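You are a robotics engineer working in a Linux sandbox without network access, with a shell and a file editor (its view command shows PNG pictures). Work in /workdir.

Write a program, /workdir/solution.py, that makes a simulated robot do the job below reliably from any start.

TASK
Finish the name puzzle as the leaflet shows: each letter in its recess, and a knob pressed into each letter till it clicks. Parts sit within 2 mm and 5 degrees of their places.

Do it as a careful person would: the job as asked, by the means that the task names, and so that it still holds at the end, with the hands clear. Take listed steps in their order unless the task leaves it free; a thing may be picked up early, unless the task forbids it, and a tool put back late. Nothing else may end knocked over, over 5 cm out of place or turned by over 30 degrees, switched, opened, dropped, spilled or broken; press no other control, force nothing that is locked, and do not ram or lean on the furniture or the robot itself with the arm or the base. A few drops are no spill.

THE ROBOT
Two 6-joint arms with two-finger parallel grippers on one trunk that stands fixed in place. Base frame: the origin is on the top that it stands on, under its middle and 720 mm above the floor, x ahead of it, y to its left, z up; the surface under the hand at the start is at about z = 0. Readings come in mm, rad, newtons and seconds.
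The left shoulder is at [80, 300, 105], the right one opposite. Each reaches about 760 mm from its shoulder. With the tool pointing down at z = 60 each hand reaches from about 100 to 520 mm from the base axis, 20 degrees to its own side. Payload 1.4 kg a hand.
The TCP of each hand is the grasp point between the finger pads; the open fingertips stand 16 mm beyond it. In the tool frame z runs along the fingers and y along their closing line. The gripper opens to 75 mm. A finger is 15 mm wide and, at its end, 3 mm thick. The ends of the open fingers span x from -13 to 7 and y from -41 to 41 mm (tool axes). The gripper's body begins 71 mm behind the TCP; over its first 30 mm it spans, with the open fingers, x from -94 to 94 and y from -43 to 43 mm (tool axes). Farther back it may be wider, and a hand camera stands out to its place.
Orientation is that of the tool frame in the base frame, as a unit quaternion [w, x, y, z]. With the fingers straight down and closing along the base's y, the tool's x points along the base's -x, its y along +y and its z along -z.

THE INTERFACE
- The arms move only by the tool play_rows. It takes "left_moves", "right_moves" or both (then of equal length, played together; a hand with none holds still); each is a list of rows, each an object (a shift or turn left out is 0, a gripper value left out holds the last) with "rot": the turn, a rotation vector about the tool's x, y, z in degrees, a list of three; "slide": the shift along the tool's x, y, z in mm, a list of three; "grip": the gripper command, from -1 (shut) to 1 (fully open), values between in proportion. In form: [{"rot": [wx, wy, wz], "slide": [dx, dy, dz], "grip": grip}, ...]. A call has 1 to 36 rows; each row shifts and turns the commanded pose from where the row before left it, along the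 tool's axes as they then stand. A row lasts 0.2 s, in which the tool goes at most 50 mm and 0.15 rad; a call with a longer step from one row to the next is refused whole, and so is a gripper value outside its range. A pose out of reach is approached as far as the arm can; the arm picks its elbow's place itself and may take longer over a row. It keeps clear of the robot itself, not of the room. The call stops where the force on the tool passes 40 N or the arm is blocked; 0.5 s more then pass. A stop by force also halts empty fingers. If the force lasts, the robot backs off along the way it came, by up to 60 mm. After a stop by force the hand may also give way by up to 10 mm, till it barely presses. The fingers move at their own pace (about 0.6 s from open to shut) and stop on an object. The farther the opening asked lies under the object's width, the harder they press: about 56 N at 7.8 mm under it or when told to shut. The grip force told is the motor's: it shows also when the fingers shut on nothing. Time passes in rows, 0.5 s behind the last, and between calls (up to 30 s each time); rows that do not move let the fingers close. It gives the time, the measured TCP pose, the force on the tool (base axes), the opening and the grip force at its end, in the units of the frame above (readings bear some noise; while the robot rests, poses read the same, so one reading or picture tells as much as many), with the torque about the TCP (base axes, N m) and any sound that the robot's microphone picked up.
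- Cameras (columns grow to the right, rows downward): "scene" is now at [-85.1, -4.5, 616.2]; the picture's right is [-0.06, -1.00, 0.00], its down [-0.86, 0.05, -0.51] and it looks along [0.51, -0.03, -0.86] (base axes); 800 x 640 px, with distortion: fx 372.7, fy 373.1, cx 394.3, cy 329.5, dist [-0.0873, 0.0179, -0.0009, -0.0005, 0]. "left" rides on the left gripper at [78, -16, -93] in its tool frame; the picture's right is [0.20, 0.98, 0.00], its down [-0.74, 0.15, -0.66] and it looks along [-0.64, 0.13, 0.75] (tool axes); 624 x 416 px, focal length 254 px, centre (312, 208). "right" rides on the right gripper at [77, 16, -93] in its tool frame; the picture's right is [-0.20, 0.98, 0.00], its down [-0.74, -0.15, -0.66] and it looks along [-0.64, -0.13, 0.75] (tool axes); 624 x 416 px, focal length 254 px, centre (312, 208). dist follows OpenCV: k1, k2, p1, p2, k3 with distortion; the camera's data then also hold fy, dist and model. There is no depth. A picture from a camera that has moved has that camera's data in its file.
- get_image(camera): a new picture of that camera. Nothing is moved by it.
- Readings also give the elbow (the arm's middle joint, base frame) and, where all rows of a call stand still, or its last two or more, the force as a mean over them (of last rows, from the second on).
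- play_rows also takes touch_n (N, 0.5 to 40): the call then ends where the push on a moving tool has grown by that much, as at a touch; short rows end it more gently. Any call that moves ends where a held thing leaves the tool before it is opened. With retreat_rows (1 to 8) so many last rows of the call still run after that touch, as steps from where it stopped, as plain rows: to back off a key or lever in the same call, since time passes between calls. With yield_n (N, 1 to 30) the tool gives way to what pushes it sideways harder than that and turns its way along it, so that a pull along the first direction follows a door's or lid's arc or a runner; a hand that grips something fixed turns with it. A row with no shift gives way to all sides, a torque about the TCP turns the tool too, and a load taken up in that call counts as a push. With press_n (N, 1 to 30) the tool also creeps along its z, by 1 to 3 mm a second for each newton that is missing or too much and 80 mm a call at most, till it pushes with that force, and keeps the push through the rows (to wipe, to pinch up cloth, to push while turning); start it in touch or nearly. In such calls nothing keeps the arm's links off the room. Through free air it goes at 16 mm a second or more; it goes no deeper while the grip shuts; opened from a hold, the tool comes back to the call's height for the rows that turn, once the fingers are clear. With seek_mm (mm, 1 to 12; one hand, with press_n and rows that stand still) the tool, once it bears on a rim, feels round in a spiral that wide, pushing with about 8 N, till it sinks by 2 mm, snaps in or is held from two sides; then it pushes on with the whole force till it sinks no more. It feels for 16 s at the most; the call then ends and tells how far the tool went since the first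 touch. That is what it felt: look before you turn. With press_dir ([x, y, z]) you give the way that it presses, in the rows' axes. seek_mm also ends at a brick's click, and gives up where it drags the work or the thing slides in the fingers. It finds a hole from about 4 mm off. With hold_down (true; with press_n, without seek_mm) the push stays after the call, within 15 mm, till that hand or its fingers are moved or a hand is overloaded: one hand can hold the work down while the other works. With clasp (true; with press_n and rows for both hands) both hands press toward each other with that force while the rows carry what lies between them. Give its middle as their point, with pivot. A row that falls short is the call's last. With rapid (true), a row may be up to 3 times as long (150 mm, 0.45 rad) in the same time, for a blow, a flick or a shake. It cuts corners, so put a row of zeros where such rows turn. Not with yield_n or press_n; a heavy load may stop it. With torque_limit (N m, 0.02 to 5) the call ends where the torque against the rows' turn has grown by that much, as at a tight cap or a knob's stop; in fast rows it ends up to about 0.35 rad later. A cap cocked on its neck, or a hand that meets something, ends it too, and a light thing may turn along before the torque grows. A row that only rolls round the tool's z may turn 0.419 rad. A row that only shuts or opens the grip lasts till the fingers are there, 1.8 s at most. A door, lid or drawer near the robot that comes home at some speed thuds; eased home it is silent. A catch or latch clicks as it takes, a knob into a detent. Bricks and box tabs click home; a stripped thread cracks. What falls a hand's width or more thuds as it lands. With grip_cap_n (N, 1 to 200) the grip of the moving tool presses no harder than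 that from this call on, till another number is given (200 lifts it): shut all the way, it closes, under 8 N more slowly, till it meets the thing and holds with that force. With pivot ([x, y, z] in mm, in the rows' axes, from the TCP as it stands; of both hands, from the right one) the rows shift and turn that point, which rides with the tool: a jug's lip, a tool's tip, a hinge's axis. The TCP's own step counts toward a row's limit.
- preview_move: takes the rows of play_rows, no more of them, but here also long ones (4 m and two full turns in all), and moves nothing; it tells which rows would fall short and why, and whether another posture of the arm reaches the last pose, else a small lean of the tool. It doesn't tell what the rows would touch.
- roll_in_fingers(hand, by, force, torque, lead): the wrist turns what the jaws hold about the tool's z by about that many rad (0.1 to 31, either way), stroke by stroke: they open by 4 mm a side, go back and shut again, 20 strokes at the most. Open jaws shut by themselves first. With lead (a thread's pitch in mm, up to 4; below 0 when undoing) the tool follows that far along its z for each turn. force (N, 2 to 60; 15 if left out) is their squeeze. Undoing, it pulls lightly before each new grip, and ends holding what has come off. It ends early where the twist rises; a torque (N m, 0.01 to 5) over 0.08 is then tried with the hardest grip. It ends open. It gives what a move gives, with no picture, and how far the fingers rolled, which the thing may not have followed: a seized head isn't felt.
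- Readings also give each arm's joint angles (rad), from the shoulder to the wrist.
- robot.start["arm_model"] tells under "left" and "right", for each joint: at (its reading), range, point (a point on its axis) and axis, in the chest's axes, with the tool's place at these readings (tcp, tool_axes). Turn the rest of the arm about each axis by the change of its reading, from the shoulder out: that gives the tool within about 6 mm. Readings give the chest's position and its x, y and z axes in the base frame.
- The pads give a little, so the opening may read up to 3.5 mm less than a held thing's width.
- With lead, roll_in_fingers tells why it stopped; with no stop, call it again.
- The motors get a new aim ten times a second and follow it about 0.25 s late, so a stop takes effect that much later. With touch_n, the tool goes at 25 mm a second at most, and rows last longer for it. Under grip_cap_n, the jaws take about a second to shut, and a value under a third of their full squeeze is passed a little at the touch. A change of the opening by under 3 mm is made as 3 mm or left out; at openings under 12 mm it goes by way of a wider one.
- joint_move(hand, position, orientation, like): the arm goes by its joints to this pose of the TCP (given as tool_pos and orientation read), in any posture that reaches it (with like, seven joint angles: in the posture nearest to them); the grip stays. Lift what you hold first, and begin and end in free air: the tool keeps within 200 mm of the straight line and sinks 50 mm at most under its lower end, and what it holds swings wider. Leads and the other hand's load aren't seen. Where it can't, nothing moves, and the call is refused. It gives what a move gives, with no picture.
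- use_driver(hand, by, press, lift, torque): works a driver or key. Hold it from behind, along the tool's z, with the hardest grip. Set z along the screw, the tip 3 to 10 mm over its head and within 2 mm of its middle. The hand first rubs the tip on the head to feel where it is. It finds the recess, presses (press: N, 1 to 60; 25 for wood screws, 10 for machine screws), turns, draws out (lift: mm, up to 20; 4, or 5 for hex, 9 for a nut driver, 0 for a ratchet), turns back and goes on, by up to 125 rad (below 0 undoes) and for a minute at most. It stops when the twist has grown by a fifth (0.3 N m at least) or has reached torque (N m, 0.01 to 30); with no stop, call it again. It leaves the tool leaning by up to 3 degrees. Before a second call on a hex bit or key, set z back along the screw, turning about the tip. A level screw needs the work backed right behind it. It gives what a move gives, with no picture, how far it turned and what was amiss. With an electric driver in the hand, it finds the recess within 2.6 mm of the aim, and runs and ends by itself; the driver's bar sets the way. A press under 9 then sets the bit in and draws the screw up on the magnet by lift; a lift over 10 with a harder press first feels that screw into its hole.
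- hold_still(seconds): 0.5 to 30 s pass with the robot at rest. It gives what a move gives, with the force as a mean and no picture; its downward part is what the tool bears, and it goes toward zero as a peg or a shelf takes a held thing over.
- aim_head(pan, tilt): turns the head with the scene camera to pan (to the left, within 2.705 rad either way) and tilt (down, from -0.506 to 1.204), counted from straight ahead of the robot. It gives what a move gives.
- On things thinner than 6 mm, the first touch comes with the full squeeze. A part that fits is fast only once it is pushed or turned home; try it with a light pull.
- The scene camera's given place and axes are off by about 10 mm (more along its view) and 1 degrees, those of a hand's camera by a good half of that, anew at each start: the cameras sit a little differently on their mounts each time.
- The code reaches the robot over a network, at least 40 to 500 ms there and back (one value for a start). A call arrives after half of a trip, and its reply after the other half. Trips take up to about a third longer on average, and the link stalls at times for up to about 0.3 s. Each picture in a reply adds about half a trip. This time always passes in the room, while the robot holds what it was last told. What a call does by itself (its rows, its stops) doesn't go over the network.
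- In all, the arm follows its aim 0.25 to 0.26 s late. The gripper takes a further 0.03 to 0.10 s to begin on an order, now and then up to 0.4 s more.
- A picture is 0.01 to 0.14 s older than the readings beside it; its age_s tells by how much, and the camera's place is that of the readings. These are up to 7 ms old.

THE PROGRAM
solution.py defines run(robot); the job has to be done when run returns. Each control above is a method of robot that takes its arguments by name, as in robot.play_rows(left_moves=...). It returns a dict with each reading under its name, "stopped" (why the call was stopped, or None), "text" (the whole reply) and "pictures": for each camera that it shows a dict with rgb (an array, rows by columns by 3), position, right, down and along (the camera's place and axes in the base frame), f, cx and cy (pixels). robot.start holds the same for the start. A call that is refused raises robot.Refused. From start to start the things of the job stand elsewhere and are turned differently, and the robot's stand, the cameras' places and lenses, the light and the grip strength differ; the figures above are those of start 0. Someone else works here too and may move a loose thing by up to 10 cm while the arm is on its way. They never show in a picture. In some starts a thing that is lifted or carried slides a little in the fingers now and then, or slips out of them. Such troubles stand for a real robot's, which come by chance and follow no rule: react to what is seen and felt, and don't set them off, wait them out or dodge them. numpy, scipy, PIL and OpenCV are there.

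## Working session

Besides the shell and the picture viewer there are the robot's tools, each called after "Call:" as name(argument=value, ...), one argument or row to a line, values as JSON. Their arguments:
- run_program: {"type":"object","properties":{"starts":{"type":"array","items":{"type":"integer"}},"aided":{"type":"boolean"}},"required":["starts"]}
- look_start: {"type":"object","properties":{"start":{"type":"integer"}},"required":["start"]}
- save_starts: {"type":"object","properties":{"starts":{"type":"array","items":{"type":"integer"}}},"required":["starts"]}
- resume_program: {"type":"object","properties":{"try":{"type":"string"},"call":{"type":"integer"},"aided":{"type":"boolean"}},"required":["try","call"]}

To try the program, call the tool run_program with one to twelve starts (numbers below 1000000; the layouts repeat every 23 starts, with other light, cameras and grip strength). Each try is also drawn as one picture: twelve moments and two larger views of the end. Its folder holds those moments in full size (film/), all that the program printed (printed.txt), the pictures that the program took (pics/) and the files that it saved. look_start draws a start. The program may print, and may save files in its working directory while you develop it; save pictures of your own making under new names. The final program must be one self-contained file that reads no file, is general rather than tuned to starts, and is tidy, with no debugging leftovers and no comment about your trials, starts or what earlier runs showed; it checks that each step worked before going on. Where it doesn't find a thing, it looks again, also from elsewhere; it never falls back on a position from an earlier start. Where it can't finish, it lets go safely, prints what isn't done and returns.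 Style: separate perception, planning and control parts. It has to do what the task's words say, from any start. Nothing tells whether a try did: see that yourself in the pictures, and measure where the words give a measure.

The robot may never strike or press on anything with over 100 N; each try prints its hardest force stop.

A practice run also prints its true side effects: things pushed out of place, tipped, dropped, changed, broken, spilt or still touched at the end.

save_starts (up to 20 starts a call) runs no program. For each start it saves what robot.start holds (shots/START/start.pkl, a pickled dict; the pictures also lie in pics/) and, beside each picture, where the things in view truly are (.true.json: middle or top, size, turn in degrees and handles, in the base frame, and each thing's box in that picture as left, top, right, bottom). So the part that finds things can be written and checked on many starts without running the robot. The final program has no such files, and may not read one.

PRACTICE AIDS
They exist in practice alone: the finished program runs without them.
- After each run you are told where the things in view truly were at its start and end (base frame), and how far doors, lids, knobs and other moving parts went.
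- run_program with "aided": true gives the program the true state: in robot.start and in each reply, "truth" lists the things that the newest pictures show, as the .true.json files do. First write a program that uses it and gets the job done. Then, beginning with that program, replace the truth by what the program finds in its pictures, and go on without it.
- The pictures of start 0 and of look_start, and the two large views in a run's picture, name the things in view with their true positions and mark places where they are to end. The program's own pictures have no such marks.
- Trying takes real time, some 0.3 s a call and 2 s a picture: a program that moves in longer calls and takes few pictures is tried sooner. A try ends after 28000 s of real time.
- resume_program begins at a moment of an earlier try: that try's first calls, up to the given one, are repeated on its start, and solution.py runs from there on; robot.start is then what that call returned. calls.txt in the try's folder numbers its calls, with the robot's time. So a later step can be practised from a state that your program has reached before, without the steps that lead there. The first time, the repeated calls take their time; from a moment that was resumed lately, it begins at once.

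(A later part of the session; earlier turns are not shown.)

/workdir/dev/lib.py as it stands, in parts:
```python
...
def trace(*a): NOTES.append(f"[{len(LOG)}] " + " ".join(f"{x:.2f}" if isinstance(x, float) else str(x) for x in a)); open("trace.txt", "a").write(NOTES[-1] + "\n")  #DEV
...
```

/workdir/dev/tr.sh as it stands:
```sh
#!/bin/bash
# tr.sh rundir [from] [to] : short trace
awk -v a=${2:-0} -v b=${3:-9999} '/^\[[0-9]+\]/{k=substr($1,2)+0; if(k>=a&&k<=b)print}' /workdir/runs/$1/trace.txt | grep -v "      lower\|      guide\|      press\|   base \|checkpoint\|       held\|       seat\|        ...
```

```bash
cd /workdir && grep -A22 STOPPED runs/026_start48/trace.txt | head -50 | cut -c1-300;  grep -A22 STOPPED runs/026_start50/trace.txt | head -24 | cut -c1-300
```

```text
[35] STOPPED time_s: 719.2
left_tool_pos: [275.9, 263.4, 139.1]
left_orientation: [-0.093, 0.093, 0.979, -0.158]
left_contact_force: [0.3, 0.2, 0.7]
left_wrist_torque: [0.05, -0.01, -0.05]
left_gripper_width: 75.1
left_grasp_force: 0.1
left_joint angles: [-0.009, 0.145, 0.0, 1.693, 1.531, 1.276, -0.234]
left_elbow: [117.9, 301.0, 366.0]
left hand out of reach, approached as far as the arm can: row 23 (row 23: joint 4 at its end (1 is at the shoulder); short by 14.0 mm and 0.07 rad)
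right_tool_pos: [100.4, -580.1, 267.9]
right_orientation: [0.24, 0.627, 0.71, -0.213]
right_contact_force: [0.5, -0.2, -0.8]
right_wrist_torque: [-0.04, 0.01, -0.06]
right_gripper_width: 64.8
right_grasp_force: 0.1
right_joint angles: [-1.421, -0.257, 0.0, 1.548, 1.199, 1.588, 0.019]
right_elbow: [53.1, -254.1, 360.0]
left joints allow a turn about the tool's z of: [0.524, -1.396]
chest position: [-0.0, -0.0, 104.9]
chest 
[35] SETBACK the left arm was stopped: out of reach
[35] checkpoint 345
--
[44] STOPPED time_s: 901.9
left_tool_pos: [228.6, 93.8, 72.9]
left_orientation: [-0.177, 0.646, 0.717, 0.196]
left_contact_force: [-1.7, 1.9, -0.4]
left_wrist_torque: [0.03, 0.01, -0.02]
left_gripper_width: 75.1
left_grasp_force: 0.1
left_joint angles: [1.086, 0.571, 0.0, 1.511, 1.541, 1.81, -0.323]
left_elbow: [136.2, 156.0, 326.9]
left hand out of reach, approached as far as the arm can: row 16 (row 16: joint 4 at its end (1 is at the shoulder); short by 3.0 mm and 0.052 rad)
right_tool_pos: [99.6, -578.7, 271.7]
right_orientation: [0.243, 0.625, 0.71, -0.215]
right_contact_force: [0.5, -1.0, 0.7]
right_wrist_torque: [-0.03, 0.0, -0.01]
right_gripper_width: 64.8
right_grasp_force: 0.0
right_joint angles: [-1.424, -0.262, 0.0, 1.539, 1.204, 1.583, 0.016]
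right_elbow: [53.1, -252.0, 360.1]
left joints allow a turn about the tool's z of: [1.745, -0.524]
chest position: [-0.0, -0.0, 104.9]
chest axes: 
[44] SETBACK the left arm was stopped: out of reach
[44] STOPPED time_s: 904.1
left_tool_pos: [228.0, 94.6, 72.2]
left_orientation: [-0.176, 0.648, 0.715, 0.196]
left_contact_force: [0.7, -2.8, -1.0]
[114] STOPPED time_s: 2351.4
left_tool_pos: [100.0, 590.3, 278.6]
left_orientation: [0.273, -0.627, 0.696, 0.219]
left_contact_force: [0.9, 0.3, -0.6]
left_wrist_torque: [0.0, 0.0, 0.04]
left_gripper_width: 74.9
left_grasp_force: 0.0
left_joint angles: [-1.454, -0.26, 0.0, 1.536, 1.152, 1.543, 0.023]
left_elbow: [54.1, 252.0, 359.9]
right_tool_pos: [121.6, 196.7, 53.3]
right_orientation: [-0.207, 0.716, -0.628, -0.224]
right_contact_force: [-0.1, 0.0, 0.4]
right_wrist_torque: [0.0, 0.04, 0.0]
right_gripper_width: 25.7
right_grasp_force: 0.1
right_joint angles: [1.419, 0.531, 0.0, 1.51, 0.496, 1.424, -0.236]
right_elbow: [82.9, -148.0, 332.8]
right hand out of reach, approached as far as the arm can: row 24 (row 24: the arm would meet the robot's body; short by 13.0 mm and 0.035 rad)
right joints allow a turn about the tool's z of: [2.269, 0.0]
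chest position: [-0.0, 0.0, 105.1]
chest axes: [[1.0, 0.0,
[114] SETBACK the right arm was stopped: out of reach
[114] checkpoint 1772
--
```

```bash
cd /workdir && cat > dev/u3.py <<'EOF'
import re,glob,sys,numpy as np
def nums(s): return [float(x) for x in re.findall(r'-?\d+\.?\d*(?:e-?\d+)?',s)]
for f in sorted(glob.glob(f'/workdir/runs/{sys.argv[1]}*/trace.txt')):
    L=open(f).read().split('\n'); print(f[14:26]); hand=None
    for i,l in enumerate(L):
        if '   move ' in l: hand=l.split()[2]
        if '   pivot' in l:
            p=nums(l.split('pivot')[1]); hs=[]; sg=None
            for m in L[i+1:]:
                if 'sighted' in m: sg=nums(m.split('sighted')[1])[-3:]
                if 'held knob' in m: hs.append(nums(m.split('knob')[1]))
                if len(hs)==2 or 'SETBACK' in m or '=====' in m: break
            if len(hs)==2: print('  ',l.split()[0],hand[0],'LET' if p[2]>0 else 'stop',[round(x) for x in p[:2]],'lean',round(p[3]),'swing',round(hs[0][3]),'->',round(hs[1][3]),' x',hs[0][0],hs[1][0],'z',hs[0][2],hs[1][2],'sight',sg,'OK' if abs(hs[1][3]-8)<10 else '')
EOF
python dev/u3.py 026
```

```text
026_start47/
   [54] r LET [139, -13] lean 22 swing 75 -> 26  x 0.41 -0.5 z 10.52 10.98 sight [2.29, -1.92, -1.5] 
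   [56] r LET [139, -13] lean 18 swing 27 -> 20  x -0.88 -1.49 z 11.47 11.89 sight [-0.65, -0.9, -0.99] 
   [58] r LET [139, -13] lean 12 swing 21 -> 22  x -1.85 -2.26 z 12.29 12.01 sight [-0.72, -0.64, -0.88] 
   [60] r LET [139, -13] lean 14 swing 20 -> 15  x -1.93 -2.02 z 12.4 12.49 sight [-0.64, -0.24, -1.18] OK
   [67] r stop [181, -22] lean 36 swing 67 -> 11  x -2.55 -4.24 z 10.92 10.94 sight [-0.19, -0.31, -0.81] OK
   [74] l LET [-151, 7] lean 50 swing 77 -> 13  x 0.25 -1.75 z 10.87 10.85 sight [-1.86, -0.47, -1.04] OK
   [85] r stop [181, -22] lean 22 swing 54 -> 17  x -0.97 -3.0 z 10.73 10.88 sight [-0.06, -0.96, -0.94] OK
   [95] r LET [139, -13] lean 30 swing 83 -> 20  x 1.02 0.19 z 9.68 10.11 sight [0.39, -2.13, -1.42] 
   [97] r LET [139, -13] lean 12 swing 20 -> 19  x -0.19 -0.61 z 10.51 11.01 sight [-0.21, -1.27, -1.32] 
   [99] r LET [139, -13] lean 11 swing 18 -> 15  x -0.83 -1.08 z 11.29 11.53 sight [-0.18, -1.55, -0.8] OK
026_start48/
   [67] l LET [139, -13] lean 23 swing 78 -> 74  x -1.01 -1.61 z 10.48 10.79 sight [-4.0, 3.39, -3.46] 
   [69] l LET [139, -13] lean 22 swing 73 -> 77  x -1.6 -2.14 z 10.53 10.77 sight [1.56, -0.65, -4.82] 
   [71] l LET [139, -13] lean 24 swing 78 -> 75  x -2.04 -2.17 z 10.56 10.76 sight [1.69, -3.8, 1.25] 
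   [73] l LET [139, -13] lean 22 swing 77 -> 75  x -2.07 -2.33 z 11.07 11.03 sight [-3.93, 3.3, -3.53] 
   [75] l LET [139, -13] lean 22 swing 78 -> 76  x -2.1 -2.33 z 11.03 11.04 sight [-3.98, 3.86, -3.53] 
   [80] l LET [139, -13] lean 22 swing 70 -> 12  x -2.68 -3.06 z 10.08 10.19 sight [-2.76, -2.56, -2.96] OK
   [104] r stop [100, -52] lean 29 swing 76 -> -19  x -0.07 -5.03 z 11.88 11.41 sight [1.21, -0.9, -1.45] 
   [106] r stop [181, -22] lean 22 swing -15 -> -1  x -4.64 -4.46 z 11.07 11.08 sight [0.0, 0.0, 0.0] OK
   [114] r LET [139, -13] lean 22 swing 44 -> 12  x -1.92 -3.66 z 13.15 13.23 sight [0.07, 0.08, -1.11] OK
026_start50/
   [63] r LET [139, -13] lean 22 swing 73 -> 24  x -0.53 -1.3 z 10.97 11.29 sight [-0.76, 0.58, -1.3] 
   [65] r LET [139, -13] lean 16 swing 25 -> 20  x -1.64 -1.88 z 11.77 11.98 sight [-1.2, 0.66, -1.59] 
   [67] r LET [139, -13] lean 12 swing 21 -> 19  x -2.04 -2.38 z 12.24 12.45 sight [-1.16, 0.7, -1.69] 
   [69] r LET [139, -13] lean 11 swing 19 -> 16  x -2.53 -2.71 z 12.73 12.84 sight [-1.39, 0.78, -1.52] OK
   [78] r stop [181, -22] lean 29 swing 57 -> 4  x 0.02 -2.15 z 11.13 11.24 sight [-1.5, 1.9, -1.07] OK
   [90] l LET [-151, 7] lean 43 swing 72 -> 11  x -1.69 -3.37 z 13.78 13.92 sight [-1.88, -0.76, -1.6] OK
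   [95] r LET [139, -13] lean 23 swing 78 -> 59  x 1.04 0.31 z 10.39 10.76 sight [-0.06, 0.09, -1.26] 
   [97] r LET [139, -13] lean 22 swing 66 -> 9  x -0.04 -1.02 z 10.56 10.62 sight [-1.05, 1.1, -1.59] OK
   [109] r stop [181, -22] lean 36 swing 76 -> 9  x -0.09 -1.85 z 10.73 10.93 sight [-1.66, 1.09, -0.39] OK
026_start51/
   [51] l LET [127, 1] lean 22 swing 54 -> 21  x 0.63 -0.91 z 11.16 11.25 sight [-3.2, -0.29, -1.14] 
   [53] l LET [-151, 7] lean 13 swing 24 -> 17  x -1.22 -1.48 z 11.48 11.85 sight [0.38, 0.32, -1.26] OK
   [60] l stop [-181, 0] lean 36 swing 56 -> 7  x -2.52 -3.85 z 10.79 10.92 sight [-1.16, 0.59, -0.82] OK
   [67] r LET [139, -13] lean 22 swing 40 -> 51  x -1.73 -2.71 z 10.01 10.03 sight [0.69, 0.46, -0.99] 
   [69] r LET [139, -13] lean 22 swing 55 -> 12  x -3.09 -3.74 z 10.4 10.47 sight [-1.09, 0.81, -0.26] OK
   [78] l stop [100, -52] lean 43 swing 77 -> 69  x 0.33 -5.96 z 13.7 13.4 sight [-1.49, 1.93, -0.53] 
   [80] l stop [100, -52] lean 36 swing 56 -> 7  x -5.97 -7.22 z 13.29 13.15 sight [0.19, 1.92, -0.55] OK
   [88] r LET [139, -13] lean 22 swing 54 -> -25  x -1.27 -1.91 z 14.12 14.03 sight [-0.32, 0.67, -0.62] 
   [93] l LET [139, -13] lean 29 swing 79 -> 8  x 0.74 0.24 z 10.8 10.62 sight [-3.07, -0.49, -0.56] OK
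026_start52/
   [83] l stop [181, -22] lean 36 swing 71 -> 12  x -0.56 -1.35 z 11.74 12.06 sight [-1.58, 0.24, -0.95] OK
   [120] r LET [139, -13] lean 22 swing 69 -> 40  x -0.14 0.06 z 11.14 11.67 sight [0.58, -1.89, -1.47] 
   [122] r LET [139, -13] lean 22 swing 43 -> 37  x -0.7 -0.37 z 11.4 11.82 sight [-0.88, -0.58, -1.61] 
   [124] r LET [139, -13] lean 22 swing 42 -> 40  x -1.1 -1.45 z 12.29 11.71 sight [-1.14, -0.66, -1.76] 
   [126] r LET [139, -13] lean 22 swing 41 -> 26  x -1.38 -1.27 z 11.13 11.65 sight [-0.95, -0.48, -1.81] 
   [128] r LET [139, -13] lean 18 swing 27 -> 23  x -1.64 -2.23 z 12.15 12.46 sight [-1.6, 0.18, -1.77] 
   [133] l LET [151, -20] lean 22 swing 50 -> 13  x -0.39 -1.42 z 11.27 11.56 sight [-2.06, 0.64, -1.09] OK
   [143] r stop [120, -52] lean 29 swing 68 -> 6  x -0.97 -2.93 z 11.41 11.4 sight [-0.49, -0.29, -0.69] OK
026_start53/
   [59] r LET [139, -13] lean 32 swing 82 -> 59  x 0.63 -0.69 z 15.27 15.68 sight [-0.13, 0.72, -2.11] 
   [64] r LET [139, -13] lean 24 swing 77 -> 19  x -0.37 -1.28 z 10.5 10.72 sight [-0.21, -0.75, -2.1] 
   [66] r LET [139, -13] lean 11 swing 19 -> 16  x -1.55 -1.74 z 11.01 10.89 sight [-1.53, -0.05, -1.47] OK
   [73] l stop [-20, -52] lean 22 swing 60 -> 14  x -0.36 -1.78 z 11.22 11.48 sight [-1.58, -1.11, -1.45] OK
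   [80] r LET [139, -13] lean 29 swing 77 -> 25  x -3.87 -5.5 z 11.65 11.86 sight [-0.5, -0.62, -1.78] 
   [82] r LET [139, -13] lean 17 swing 26 -> 13  x -5.79 -6.2 z 12.16 12.31 sight [-1.56, 1.4, -1.11] OK
   [92] r stop [181, -22] lean 36 swing 75 -> 10  x -0.03 -3.18 z 10.98 10.85 sight [-1.45, 1.63, -1.57] OK
   [99] r stop [181, -22] lean 36 swing 76 -> 12  x -0.97 -2.98 z 10.61 10.74 sight [0.1, 0.57, -1.21] OK
   [109] r LET [139, -13] lean 22 swing 68 -> 21  x -1.19 -2.34 z 11.85 12.14 sight [-0.63, 0.04, -2.1] 
   [111] r LET [139, -13] lean 13 swing 22 -> 19  x -2.59 -3.07 z 12.42 12.82 sight [-1.04, 0.12, -1.74] 
   [113] r LET [139, -13] lean 11 swing 19 -> 17  x -3.33 -3.81 z 13.07 13.55 sight [-1.19, -0.0, -1.61] OK
026_start54/
   [55] l LET [-151, -7] lean 22 swing 64 -> 16  x -0.4 -0.44 z 11.13 11.58 sight [1.27, -0.18, -0.68] OK
   [93] r stop [20, -52] lean 36 swing 79 -> 17  x 1.64 -0.09 z 12.23 12.29 sight [-0.01, -0.31, -0.84] OK
   [100] r LET [139, -13] lean 46 swing 99 -> 105  x 4.23 3.65 z 10.49 10.7 sight [0.57, -0.18, -1.48] 
   [102] r LET [139, -13] lean 52 swing 105 -> 105  x 3.33 3.4 z 10.76 11.07 sight [2.61, -2.58, 3.18] 
   [104] r LET [139, -13] lean 52 swing 105 -> 104  x 3.2 3.17 z 11.05 11.38 sight [-0.05, -0.53, 2.96] 
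   [106] r LET [139, -13] lean 51 swing 104 -> 110  x 3.08 2.96 z 11.28 11.37 sight [0.7, 2.86, -1.87] 
   [108] r LET [139, -13] lean 57 swing 110 -> -27  x 2.68 1.0 z 11.36 11.07 sight [0.29, 2.66, -1.41] 
   [113] r LET [139, -13] lean 39 swing 94 -> 93  x 3.3 3.18 z 10.29 10.55 sight [0.0, 0.0, 0.0] 
   [115] r LET [139, -13] lean 40 swing 94 -> 92  x 3.22 3.0 z 10.53 10.75 sight [0.31, -0.4, 0.92] 
   [117] r LET [139, -13] lean 39 swing 93 -> 92  x 2.93 2.84 z 10.77 10.98 sight [0.29, -0.44, 0.87] 
   [119] r LET [139, -13] lean 39 swing 93 -> 91  x 2.81 2.7 z 10.97 11.19 sight [0.33, -0.71, 0.89] 
   [121] r LET [139, -13] lean 38 swing 93 -> 91  x 2.67 2.53 z 11.15 11.39 sight [0.41, -0.34, 1.21] 
   [126] r LET [139, -13] lean 23 swing 79 -> 78  x 1.02 0.82 z 10.64 11.13 sight [0.91, 0.29, 2.26] 
   [128] r LET [139, -13] lean 25 swing 81 -> 78  x 0.71 0.54 z 11.3 11.55 sight [0.34, 0.63, 0.22] 
   [130] r LET [139, -13] lean 25 swing 80 -> 77  x 0.52 0.31 z 11.59 11.82 sight [0.29, 0.72, 0.13] 
   [132] r LET [139, -13] lean 24 swing 80 -> 78  x 0.32 0.12 z 12.0 12.16 sight [0.26, 0.72, 0.09] 
   [134] r LET [139, -13] lean 25 swing 79 -> 76  x 0.08 -0.05 z 12.27 12.42 sight [0.4, 1.04, 0.36] 
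   [139] r LET [139, -13] lean 22 swing 45 -> 56  x 0.73 0.05 z 10.42 10.62 sight [0.0, 0.0, 0.0] 
   [141] r LET [139, -13] lean 22 swing 52 -> 63  x 0.16 -0.13 z 10.66 11.11 sight [0.0, 0.0, 0.0] 
   [143] r LET [139, -13] lean 22 swing 74 -> 65  x -0.16 -0.55 z 11.32 11.71 sight [-0.11, 2.19, -0.91] 
   [145] r LET [139, -13] lean 22 swing 69 -> 60  x -0.76 -0.8 z 11.94 12.06 sight [-1.03, 2.03, -1.41] 
   [147] r LET [139, -13] lean 22 swing 67 -> 57  x -0.9 -0.68 z 11.9 11.88 sight [0.0, 0.0, 0.0] 
   [152] r LET [139, -13] lean 26 swing 79 -> 75  x 1.25 0.94 z 10.87 11.42 sight [0.74, 0.19, 1.16] 
   [154] r LET [139, -13] lean 22 swing 80 -> 74  x 0.95 0.58 z 11.68 11.95 sight [0.86, 1.0, 1.74] 
   [156] r LET [139, -13] lean 22 swing 77 -> 75  x 0.49 0.45 z 11.91 12.19 sight [1.88, 2.08, 2.59] 
   [158] r LET [139, -13] lean 22 swing 78 -> 74  x 0.56 0.38 z 12.04 12.26 sight [1.17, 1.19, 1.93] 
   [160] r LET [139, -13] lean 22 swing 78 -> 74  x 0.39 0.23 z 12.47 12.5 sight [1.68, 1.43, 2.74] 
   [165] r LET [139, -13] lean 31 swing 83 -> 82  x 2.01 1.84 z 9.75 10.28 sight [0.86, 0.12, 1.74] 
   [167] r LET [139, -13] lean 29 swing 83 -> 83  x 1.65 1.59 z 10.27 10.7 sight [1.0, 1.12, 2.16] 
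   [169] r LET [139, -13] lean 30 swing 81 -> 82  x 1.33 1.36 z 10.58 11.06 sight [0.85, 0.47, 1.53] 
   [171] r LET [139, -13] lean 29 swing 81 -> 82  x 1.21 1.2 z 10.89 11.33 sight [1.58, 1.59, 3.33] 
   [173] r LET [139, -13] lean 29 swing 81 -> 81  x 1.13 1.12 z 11.04 11.43 sight [1.15, 1.54, 2.23] 
   [181] r LET [139, -13] lean 22 swing 67 -> 72  x -0.59 -0.72 z 11.3 11.81 sight [-0.64, 2.04, -1.53] 
   [183] r LET [139, -13] lean 22 swing 65 -> 70  x -1.09 -1.02 z 11.88 12.23 sight [1.22, 2.19, 1.24] 
   [185] r LET [139, -13] lean 22 swing 63 -> 70  x -1.28 -1.09 z 12.06 12.34 sight [0.63, 2.13, 0.53] 
   [187] r LET [139, -13] lean 22 swing 62 -> 70  x -1.49 -1.23 z 12.24 12.5 sight [0.43, 2.45, 0.21] 
   [189] r LET [139, -13] lean 22 swing 66 -> 72  x -1.39 -1.18 z 12.35 12.56 sight [0.8, 2.2, 0.5] 
   [194] r LET [139, -13] lean 22 swing 62 -> 71  x -0.69 -0.58 z 10.95 11.58 sight [1.09, 1.45, 1.78] 
   [196] r LET [139, -13] lean 22 swing 59 -> 67  x -1.17 -0.94 z 11.52 12.1 sight [0.44, 1.81, 0.63] 
   [198] r LET [139, -13] lean 22 swing 69 -> 67  x -0.86 -1.02 z 11.8 12.22 sight [-0.51, 1.19, -1.04] 
   [200] r LET [139, -13] lean 22 swing 68 -> 72  x -0.95 -0.95 z 11.9 12.18 sight [-0.23, 1.99, -0.9] 
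   [202] r LET [139, -13] lean 22 swing 65 -> 69  x -1.26 -1.08 z 11.92 12.29 sight [0.94, 2.37, 1.26] 
   [207] r LET [139, -13] lean 22 swing 68 -> 57  x -0.28 -0.3 z 11.05 11.58 sight [0.0, 0.0, 0.0] 
   [209] r LET [139, -13] lean 22 swing 51 -> 58  x -0.07 -0.4 z 11.38 11.76 sight [0.0, 0.0, 0.0] 
   [211] r LET [139, -13] lean 22 swing 66 -> 61  x -0.77 -0.48 z 11.45 12.02 sight [0.0, 0.0, 0.0] 
   [213] r LET [139, -13] lean 22 swing 65 -> 60  x -0.93 -0.76 z 12.12 12.4 sight [0.0, 0.0, 0.0] 
   [215] r LET [139, -13] lean 22 swing 65 -> 60  x -0.95 -0.79 z 12.22 12.46 sight [0.0, 0.0, 0.0] 
   [220] r LET [139, -13] lean 26 swing 81 -> 77  x 0.67 0.27 z 11.08 11.66 sight [1.64, 0.99, 3.44] 
   [222] r LET [139, -13] lean 24 swing 78 -> 77  x 0.17 -0.04 z 11.73 12.11 sight [1.39, 1.87, 2.89] 
   [224] r LET [139, -13] lean 24 swing 80 -> 77  x -0.06 -0.27 z 12.33 12.5 sight [1.63, 1.89, 3.06] 
   [226] r LET [139, -13] lean 24 swing 79 -> 77  x -0.21 -0.35 z 12.33 12.61 sight [2.08, 2.15, 3.26] 
   [228] r LET [139, -13] lean 24 swing 78 -> 78  x -0.29 -0.4 z 12.54 12.75 sight [2.24, 2.38, 3.36] 
   [233] r LET [139, -13] lean 22 swing 72 -> 67  x -0.23 -0.4 z 11.12 11.61 sight [0.09, 1.16, -0.36] 
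   [235] r LET [139, -13] lean 22 swing 68 -> 62  x -0.26 -0.37 z 11.23 11.58 sight [-0.49, 2.52, -1.38] 
   [237] r LET [139, -13] lean 22 swing 65 -> 64  x -0.66 -0.53 z 11.54 11.89 sight [0.0, 0.0, 0.0] 
   [239] r LET [139, -13] lean 22 swing 69 -> 67  x -0.54 -0.65 z 11.68 12.07 sight [-0.27, 2.92, -1.3] 
   [241] r LET [139, -13] lean 22 swing 68 -> 67  x -0.6 -0.6 z 11.67 12.08 sight [-0.62, 2.28, -1.42] 
   [246] r LET [139, -13] lean 32 swing 83 -> 84  x 2.2 2.11 z 12.22 12.78 sight [1.13, 0.8, 2.46] 
   [248] r LET [139, -13] lean 31 swing 83 -> 83  x 1.97 1.86 z 12.65 13.11 sight [1.34, 1.94, 2.17] 
   [250] r LET [139, -13] lean 30 swing 83 -> 83  x 1.76 1.77 z 12.94 13.27 sight [1.18, 1.67, 2.05] 
   [252] r LET [139, -13] lean 30 swing 82 -> 83  x 1.64 1.67 z 13.06 13.43 sight [1.23, 2.03, 2.13] 
   [254] r LET [139, -13] lean 30 swing 81 -> 83  x 1.62 1.65 z 13.11 13.44 sight [1.33, 2.09, 2.29] 
   [261] r LET [139, -13] lean 22 swing 52 -> 58  x -1.97 -2.25 z 10.65 11.33 sight [0.0, 0.0, 0.0] 
   [263] r LET [139, -13] lean 22 swing 74 -> 58  x -2.06 -2.33 z 10.96 11.51 sight [0.0, 0.0, 0.0] 
   [265] r LET [139, -13] lean 22 swing 71 -> 58  x -2.26 -2.71 z 11.47 11.97 sight [0.0, 0.0, 0.0] 
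   [267] r LET [139, -13] lean 22 swing 72 -> 58  x -2.4 -2.59 z 11.47 11.89 sight [0.0, 0.0, 0.0] 
   [269] r LET [139, -13] lean 22 swing 50 -> 57  x -2.42 -2.64 z 11.65 11.96 sight [0.0, 0.0, 0.0] 
   [274] l LET [139, -13] lean 32 swing 90 -> 38  x 4.01 3.94 z 12.24 12.13 sight [-0.41, -0.17, -0.85] 
   [280] r LET [139, -13] lean 26 swing 80 -> 76  x 1.64 1.31 z 10.69 11.23 sight [0.0, 0.0, 0.0] 
   [282] r LET [139, -13] lean 23 swing 79 -> 77  x 1.34 1.13 z 11.13 11.54 sight [-0.16, -0.46, -0.1] 
   [284] r LET [139, -13] lean 24 swing 79 -> 77  x 1.16 0.98 z 11.43 11.75 sight [0.05, 0.25, -0.02] 
   [286] r LET [139, -13] lean 24 swing 80 -> 77  x 1.03 0.85 z 11.71 11.95 sight [0.0, 0.0, 0.0] 
   [288] r LET [139, -13] lean 24 swing 78 -> 75  x 0.92 0.63 z 12.15 12.29 sight [0.0, 0.0, 0.0] 
   [293] r LET [139, -13] lean 34 swing 85 -> 87  x 3.14 3.0 z 12.51 12.95 sight [0.0, 0.0, 0.0] 
   [295] r LET [139, -13] lean 34 swing 86 -> 84  x 2.88 2.61 z 12.86 13.4 sight [0.0, 0.0, 0.0] 
   [297] r LET [139, -13] lean 31 swing 86 -> 85  x 2.69 2.5 z 13.17 13.57 sight [0.17, 0.19, 0.23] 
   [299] r LET [139, -13] lean 32 swing 84 -> 86  x 2.46 2.41 z 13.39 13.78 sight [0.0, 0.0, 0.0] 
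   [304] l LET [139, -13] lean 28 swing 93 -> 52  x 2.77 1.45 z 11.37 11.15 sight [0.0, 0.0, 0.0] 
   [306] l LET [-151, -21] lean 22 swing 81 -> -5  x 1.54 0.76 z 11.53 11.42 sight [0.51, -1.14, -0.47] 
   [308] l LET [-79, -28] lean 13 swing -5 -> 3  x 0.93 0.85 z 11.53 11.84 sight [1.11, -0.81, -1.15] OK
026_start56/
   [134] r LET [139, -13] lean 25 swing 83 -> 63  x -0.57 -1.76 z 10.83 10.14 sight [0.86, 0.43, -1.32] 
   [136] r LET [139, -13] lean 22 swing 70 -> 18  x -1.56 -2.44 z 10.64 10.83 sight [0.8, 0.86, -1.71] OK
   [143] r stop [20, -52] lean 36 swing 76 -> 18  x 1.22 0.87 z 11.11 11.47 sight [-0.46, -0.68, -0.92] OK
   [153] r LET [139, -13] lean 25 swing 78 -> 19  x 0.41 -0.44 z 10.17 10.49 sight [-0.06, 2.08, -1.39] 
   [155] r LET [139, -13] lean 11 swing 19 -> 18  x -0.71 -1.13 z 10.78 11.05 sight [-0.65, 1.4, -1.94] OK
```

```bash
cd /workdir && dev/tr.sh 026_start52 14 66
```

```text
[14] stands [0.29 0. 0. 0. 0. ]
[14] knob 0.45 [247.46 616.1 5.65] [ 0.93 0.36 -0.12] 1
[14] searched 0 ['H', 'A', 'Z', 'E', 'L'] [(0.88, array([ 291., -165., 12.])), (0.85, array([ 236., -101., 12.])), (0.79, array([332., 527., 23.])), (
[14] ===== do_letter H 256.50
[15] letter H [ 160.1 -116.28 5.35] -127.46 [-0.5 0.67] 1.00 104
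[15] move left True 2.52 46 7.50 -6.00
[16] hover [-0.11 -0.51 0. -0.8 -0.48 -0.39] 0.97 118
[16] grip 45.30 46
[18] aim [-3.02 1.09 34.24] depth 0.00
[18] left -0.60
[19] aim [0.59 0.76 3.86] depth 0.37
[19] left 0.08
[20] aim [-0.37 0.21 3.98] depth 0.16
[20] left -0.19
[21] aim [-0.43 -0.17 1.46] depth 0.11
[21] left -0.00
[22] aim [-0.74 -0.72 2.33] depth 0.29
[22] left -0.03
[23] aim [-0.25 0.29 1.87] depth -0.16
[23] left -0.21
[24] aim [-0.13 0.8 2.82] depth -0.26
[24] left -0.08
[25] aim [-0.97 -0.75 2.09] depth -0.03
[25] left -0.30
[26] aim [-0.62 0.27 3.41] depth 0.13
[26] left -0.00
[26] SETBACK the H does not go in
[26] laid 0.60 [188.5 -8.03 23.72]
[26] ===== do_letter H 666.70
[27] letter H [187.5 -9.55 5.81] 29.90 [0.03 0.5 ] 1.00 118
[27] knob 0.89 [ 235.16 -104.34 11.65] [ 0.99 -0. -0.12] 1
[27] move left True 2.04 56 7.50 6.00
[28] hover [ 1.06 -0.68 -0.46 -0.67 -0.27 0.04] 0.98 130
[28] grip 55.00 56
[30] aim [-0.99 -0.26 34.95] depth 0.00
[30] left -2.29
[31] aim [-0.41 -1.16 2.88] depth 2.21
[31] in -4.61 0 0
[32] recess H 0.98 130 [-1.51 -0.14 -3.92 0.69 1.21 -0.23] -3.10 misfit 3.08
[32] SETBACK the H is not seen lying in its recess
[32] ===== do_letter H 791.00
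[33] recess H 1.00 113 [ 0.2 0.08 -2.31 0.1 -0.71 0.14] -1.98 misfit 1.75
[33] ===== do_letter A 805.60
[34] letter A [ 171.2 -244.38 5.8 ] 103.41 [-0.02 -0.13] 0.94 68
[34] move right False 5.18 49.80 7.50 12.00
[35] hover [ 0.63 0.3 -0.3 0.48 -0.16 -0.1 ] 1.00 72
[35] grip 48.40 49.80
[36] laid -1.17 [216.37 32.14 30.81]
[36] ===== do_letter A 872.30
[37] letter A [189.74 32.46 6.8 ] 90.73 [ 1.47 -1.19] 0.89 57
[37] move left True 1.90 56 7.50 6.00
[38] hover [ 0.79 -0.67 0.02 0.93 1.19 -0.23] 0.96 100
[38] grip 54.90 56
[40] aim [-3.28 2.93 32. ] depth 0.00
[40] left -2.12
[41] aim [ 0.33 -0.71 2.79] depth 1.18
[41] in -4.26 0 0
[42] recess A 0.99 103 [-0.15 0.04 -1.2 0.61 1.01 0.01] -0.74 misfit 1.44
[42] ===== do_letter Z 981.20
[43] letter Z [144.86 592.62 3.37] -0.18 [-0.39 -6.4 ] 0.91 124
[43] stands [0.2 0. 0. 0. 0. ]
[43] move left True 1.39 56 7.50 18.00
[44] hover [ 1.01 -1.63 0.5 -0.7 -0.17 0.09] 0.89 93
[44] grip 55.00 56
[46] aim [-1.66 1.47 33.65] depth 0.00
[46] left 1.18
[47] aim [-1.33 -0.49 1.61] depth -1.66
[47] in -4.08 0 0
[48] recess Z 0.99 105 [-0.75 -0.2 -1.45 -0.68 1.45 0.69] -0.58 misfit 2.56
[48] ===== do_letter E 1073.50
[49] letter E [ 366.97 -218.58 5.9 ] 30.83 [-1.92 0.98] 0.93 128
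[49] knob 0.91 [ 293.83 -165.42 11.65] [ 0.14 -0.98 -0.12] 1
[49] move right False 6.31 42 7.50 24.00
[50] hover [-0.1 0.69 -0.96 0.01 -0.16 0.3 ] 1.00 122
[50] grip 40.90 42
[51] laid 0.05 [210.97 -69.14 30.41]
[51] ===== do_letter E 1156.10
[52] letter E [191.09 -48.52 5.84] -135.03 [-0.49 0.32] 1.00 109
[52] knob 0.89 [ 235.9 -104.81 11.65] [ 0.99 0. -0.12] 1
[52] move left True 0.75 56 7.50 6.00
[53] hover [-1.28 -1.05 0.48 -0.41 -0.45 0.09] 0.97 110
[53] grip 54.90 56
[55] aim [-1.28 -0.05 30.04] depth 0.00
[55] left -0.56
[56] aim [0.2 0.92 1.98] depth 0.38
[56] left 7.00
[56] SETBACK something lies in the way of the E
[56] laid -0.09 [186.08 -10.26 30.31]
[56] ===== do_letter E 1282.70
[57] letter E [184.33 -11.15 6. ] 29.44 [ 0.66 -0.1 ] 0.89 100
[57] knob 0.81 [ 236.62 -104.89 11.65] [ 0.99 0. -0.12] 1
[57] move left True 0.64 56 7.50 6.00
[58] hover [-0.64 0.23 0.64 -0.22 0.26 -0.12] 0.96 109
[58] grip 55.00 56
[60] aim [-1.12 0.54 32.11] depth 0.00
[60] left 0.19
[61] aim [0.12 0.4 2.85] depth -0.75
[61] in -3.59 0 0
[62] recess E 0.95 132 [ 0.61 -0.14 -2.29 -1.02 0.9 0.75] -1.46 misfit 2.54
[62] ===== do_letter L 1404.80
[63] letter L [343.15 467.19 7.15] 17.18 [-2.01 -2.18] 0.92 69
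[63] stands [0. 0. 0.64 0. 0. ]
[63] knob 0.64 [331.73 526.82 22.48] [ 0. 0.01 -1. ] 1
[63] move left False 6.18 16 7.50 12.00
[64] hover [-0.27 0.31 -0.23 1.18 0.08 0.27] 1.00 64
[64] grip 15.10 16
[65] laid 0.60 [195.02 2.94 30.18]
[65] ===== do_letter L 1468.90
[66] letter L [190.96 -9.53 4.94] -90.53 [-1.28 0.6 ] 0.98 92
[66] knob 0.55 [ 236.45 -104.59 11.65] [ 0.99 0. -0.12] 1
[66] move left True 1.26 56 7.50 6.00
```

```bash
cd /workdir && dev/tr.sh 026_start56 37 66; grep -A25 "^\[65\] STOPPED" runs/026_start56/trace.txt | cut -c1-250 | head -5;  grep -A22 "^\[41\] STOPPED" runs/026_start56/trace.txt | grep "reach\|joint ang"
```

```text
[37] recess Z 0.97 132 [-0.6 -0.52 -1.34 -0.29 0.4 -0.06] -1.04 misfit 2.17
[37] ===== do_letter E 621.40
[38] letter E [ 193.82 -267.38 6.53] 29.47 [1.01 0.58] 0.96 121
[38] knob 0.89 [ 193.27 -193.37 11.65] [-0.05 -0.99 -0.12] 1
[38] move right True 3.04 42 7.50 18.00
[39] hover [-0.15 -0.54 0.35 -0.26 0.38 -0.32] 0.99 130
[39] grip 40.90 42
[41] aim [-3.05 -2.7 34.87] depth 0.00
[41] STOPPED time_s: 672.9
[41] SETBACK the right arm was stopped: out of reach
[41] laid -0.41 [219.74 -25.02 31.01]
[41] ===== do_letter E 706.70
[42] letter E [194.36 -12.17 5. ] 60.06 [ 0.35 -0.11] 0.88 78
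[42] move left True 3.50 42 7.50 12.00
[43] hover [ 0.1 0.65 1.57 0.29 0.05 -0.25] 0.99 115
[43] grip 41.20 42
[45] aim [-1.6 2.75 32.37] depth 0.00
[45] left -3.53
[46] aim [0.07 0.45 2.14] depth 3.43
[46] left -1.24
[47] aim [-0.38 1.52 2.56] depth 3.24
[47] left -1.30
[48] aim [-0.78 1.89 3.46] depth 3.27
[48] left -2.16
[49] aim [-0.04 2.16 2.61] depth 2.95
[49] left 1.39
[50] aim [-0.57 0.61 3.15] depth 1.33
[50] left 0.35
[51] aim [-1.43 1.32 3.26] depth 0.57
[51] left -1.48
[52] aim [-1.42 0.27 1.41] depth 0.76
[52] left -0.58
[53] aim [-0.22 1.44 3.09] depth 0.58
[53] left 0.94
[53] SETBACK the E does not go in
[53] laid 0.18 [221.99 1.67 28.8 ]
[53] ===== do_letter E 1060.70
[54] letter E [200.51 -10.58 5.65] 120.53 [-0.09 -0.21] 0.94 119
[54] move right True 1.52 56 7.50 12.00
[55] hover [ 0.39 -0.85 -0.01 0.53 -0.97 -0.21] 1.00 110
[55] grip 55.10 56
[57] aim [-1.47 0.25 34.55] depth 0.00
[57] left -0.42
[58] aim [-0.07 0.31 -0.72] depth -0.26
[58] in -3.47 0 0
[59] recess E 1.00 99 [-0.17 -0.51 -2.2 -1.06 1.01 0.36] -1.31 misfit 2.20
[59] ===== do_letter L 1156.70
[60] letter L [337.2 271.06 4.68] -175.24 [-4.12 -1.04] 1.00 64
[60] move left True 4.39 40 7.50 12.00
[61] hover [-0.01 -1.21 0.89 0.41 -1.84 -0. ] 0.92 86
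[61] grip 39.00 40
[63] aim [-2.38 3.03 37.67] depth 0.00
[63] left -4.48
[64] aim [1.43 0.48 3.38] depth 2.81
[64] left -0.31
[65] aim [-1.77 1.28 5.9 ] depth 2.39
[65] left 7.41
[65] SETBACK something lies in the way of the L
[65] STOPPED time_s: 1294.9
[65] ===== do_letter L 1298.50
[66] letter L [199.8 12.53 7.49] 70.02 [1.08 1.95] 0.97 74
[66] move right True 2.23 40 7.50 0.00
[65] STOPPED time_s: 1294.9
left_tool_pos: [209.2, 13.8, 66.7]
left_orientation: [-0.05, 0.105, 0.993, -0.036]
left_contact_force: [2.4, -1.4, 1.2]
left_wrist_torque: [0.0, 0.01, -0.06]
left_joint angles: [-1.47, -0.257, 0.0, 1.566, 1.227, 1.566, 0.028]
right_joint angles: [1.187, 0.173, 0.0, 2.032, 0.827, 1.859, -2.046]
right hand out of reach, approached as far as the arm can: row 1 (row 1: joint 6 at its end (1 is at the shoulder); short by 5.0 mm and 0.0 rad)
[41] SETBACK the right arm was stopped: out of reach
```

```bash
cd /workdir && grep "^\[56\]\|^\[55\]" runs/026_start52/trace.txt | sed 's/  */ /g' | cut -c1-140 | head -70; echo; grep "^\[65\]" runs/026_start56/trace.txt | sed 's/  */ /g' | cut -c1-140 | head -40
```

```text
[55] held 0.83 89 [-0.48 -0.14 0.5 0.84 0.46 0.73]
[55] held 0.86 92 [-0.36 0.1 0.33 2.4 0.76 1.66]
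[55] seat 0.94 163 [ 0.09 -0.42 0.38 0.02 0.01 0.12]
[55] aim [-1.28 -0.05 30.04] depth 0.00
[55] lower -5.00 [ 1.63 -0.17 -13.94] [-0.11 -0.1 0.48]
[55] lower 0.00 [ 0.9 0.08 -10.98] [0.25 0.26 0.4 ]
[55] lower 1.42 [ 1. 0.27 -9.89] [0.23 0.24 0.41]
[55] lower 3.56 [-0.31 -0.22 -9.53] [0.36 0.42 0.54]
[55] lower 5.79 [-1.04 0.13 -9.26] [0.49 0.41 0.39]
[55] lower 7.41 [-1.26 0.13 -8.39] [0.5 0.41 0.18]
[55] lower 0.00 [ 0.07 -1.17 -3.69] [ 0.01 -0.22 0.09]
[55] lower 0.73 [-0.07 -0.69 -3.62] [ 0.04 -0.18 0.1 ]
[55] lower 1.44 [-0.32 -0.37 -3.53] [ 0.12 -0.09 -0.07]
[55] lower 2.17 [ 0.13 0.25 -3.46] [ 0.14 -0.08 -0.18]
[55] lower 3.31 [-0.38 -0.15 -3.52] [ 0.14 -0.08 -0.05]
[55] lower 4.99 [-0.69 -0.16 -3.54] [ 0.21 0.02 -0.04]
[55] lower 7.30 [-0.31 0.11 -3.36] [ 0.15 -0.07 -0.06]
[55] lower 9.71 [-0.74 -0.52 -3.27] [0.05 0. 0.05]
[55] left -0.56
[55] lower -5.00 [-0.1 -0.67 0.81] [-0. -0.04 -0.06]
[56] held 0.96 101 [ 0.02 0.35 -0.26 0.47 0.18 -0. ]
[56] held 0.96 102 [ 0.01 0.42 -0.24 0.87 0.16 0.18]
[56] seat 0.79 136 [ 0.1 -0.87 0.63 0.03 -0.01 0.11]
[56] aim [0.2 0.92 1.98] depth 0.38
[56] lower -5.00 [-0.2 -0.93 -6.23] [-0.54 -0.46 0.02]
[56] lower -4.66 [-0.66 -0.69 -6.47] [-0.48 -0.25 -0.05]
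[56] lower -0.44 [ -1.03 1.47 -10.6 ] [0.06 0.62 0.02]
[56] lower 0.06 [ 0.31 1.77 -10.8 ] [ 0.01 0.54 -0.05]
[56] lower 0.59 [ 0.03 2.13 -10.89] [ 0.07 0.63 -0.04]
[56] lower 0.68 [ 0.53 1.89 -10.98] [ 0.15 0.44 -0.14]
[56] lower 1.12 [ 0.39 1.88 -11.18] [ 0.18 0.49 -0.24]
[56] lower 1.40 [ 0.6 0.58 -10.99] [ 0.19 0.12 -0.13]
[56] lower 2.93 [ 0.53 0.06 -10.52] [0.02 0.11 0.13]
[56] lower 4.93 [ -0.1 0.7 -10.52] [0.21 0.35 0.02]
[56] lower 6.25 [ 1.07 -0.16 -9.84] [ 0.1 0.2 -0.02]
[56] lower 7.56 [ 0.09 -0.29 -9.79] [0.22 0.18 0.05]
[56] lower 9.51 [ 0.51 -0.27 -9.74] [0.05 0.15 0.05]
[56] left 7.00
[56] SETBACK something lies in the way of the E
[56] lower -5.00 [ 0.2 1. -19.01] [ 0.07 0.1 -0.03]
[56] lower 0.00 [ 1.19 0.42 -15.93] [ 0.25 0.1 -0.07]
[56] lower 0.00 [ 2.85 1.52 -10.94] [-0.12 -0.29 -0.06]
[56] lower 0.00 [ 0.97 1.09 -8.75] [-0.35 -0.34 0.12]
[56] lower 0.00 [ 0.99 0.95 -6.17] [-0.06 -0.3 0.13]
[56] lower 0.60 [ 0.72 0.7 -5.68] [-0.13 -0.3 0.13]
[56] lower 0.00 [ 0.82 -0.18 -3.91] [ 0.14 -0.31 -0.14]
[56] lower 0.60 [ 1.1 -0.07 -3.71] [ 0.05 -0.31 -0.24]
[56] lower 1.41 [ 0.65 -0.5 -3.72] [ 0.18 -0.32 -0.17]
[56] lower 2.23 [ 0.36 -0.5 -3.74] [ 0.18 -0.32 -0.15]
[56] lower 3.24 [ 0.77 -0.12 -3.64] [ 0.09 -0.2 -0.32]
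[56] lower 4.86 [ 0.29 -0.16 -3.64] [ 0.11 -0.2 -0.24]
[56] lower 7.26 [-0.02 -0.14 -3.61] [ 0.09 -0.2 -0.22]
[56] lower 9.98 [-0.4 -0.27 -3.32] [ 0.07 -0.32 -0.09]
[56] laid -0.09 [186.08 -10.26 30.31]
[56] checkpoint 729
[56] ===== do_letter E 1282.70

[65] held 0.95 71 [ 0.29 -0.03 -0.49 -0.24 0.3 -0.07]
[65] held 0.96 72 [ 0.84 -0.14 -1.23 -1.1 0.17 -0.31]
[65] seat 0.92 126 [ 1.06 -1.38 -0.1 -0.07 -0.14 -0.14]
[65] aim [-1.77 1.28 5.9 ] depth 2.39
[65] lower -5.00 [ 1.78 -1.28 -10.15] [-0.02 0.25 -0.12]
[65] lower -2.61 [ 0.72 1.77 -12.54] [ 0.4 -0.2 -0.07]
[65] lower -1.21 [ 0.52 2. -12.76] [ 0.52 -0.25 -0.2 ]
[65] lower -0.50 [ -0.33 1.54 -12.42] [ 0.5 -0.25 -0.08]
[65] lower 1.04 [ 0.61 2.06 -12.31] [ 0.54 -0.26 -0.23]
[65] lower 1.41 [ 0.75 0.13 -11.95] [ 0.17 -0.12 -0.18]
[65] lower 3.62 [ 0.23 0.04 -12.16] [ 0.22 -0.14 -0.12]
[65] lower 4.54 [ 0.11 -0.67 -11.08] [ 0.08 0.17 -0.16]
[65] lower 6.91 [ 0.6 -0.2 -11.45] [ 0.13 0.03 -0.17]
[65] lower 8.65 [ -0.29 0.11 -11.19] [ 0.26 -0.02 -0.02]
[65] lower 10.53 [ 0.34 2.15 -11.07] [ 0.56 -0.13 -0.19]
[65] left 7.41
[65] SETBACK something lies in the way of the L
[65] STOPPED time_s: 1294.9
[65] checkpoint 1023
[65] ===== do_letter L 1298.50
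```

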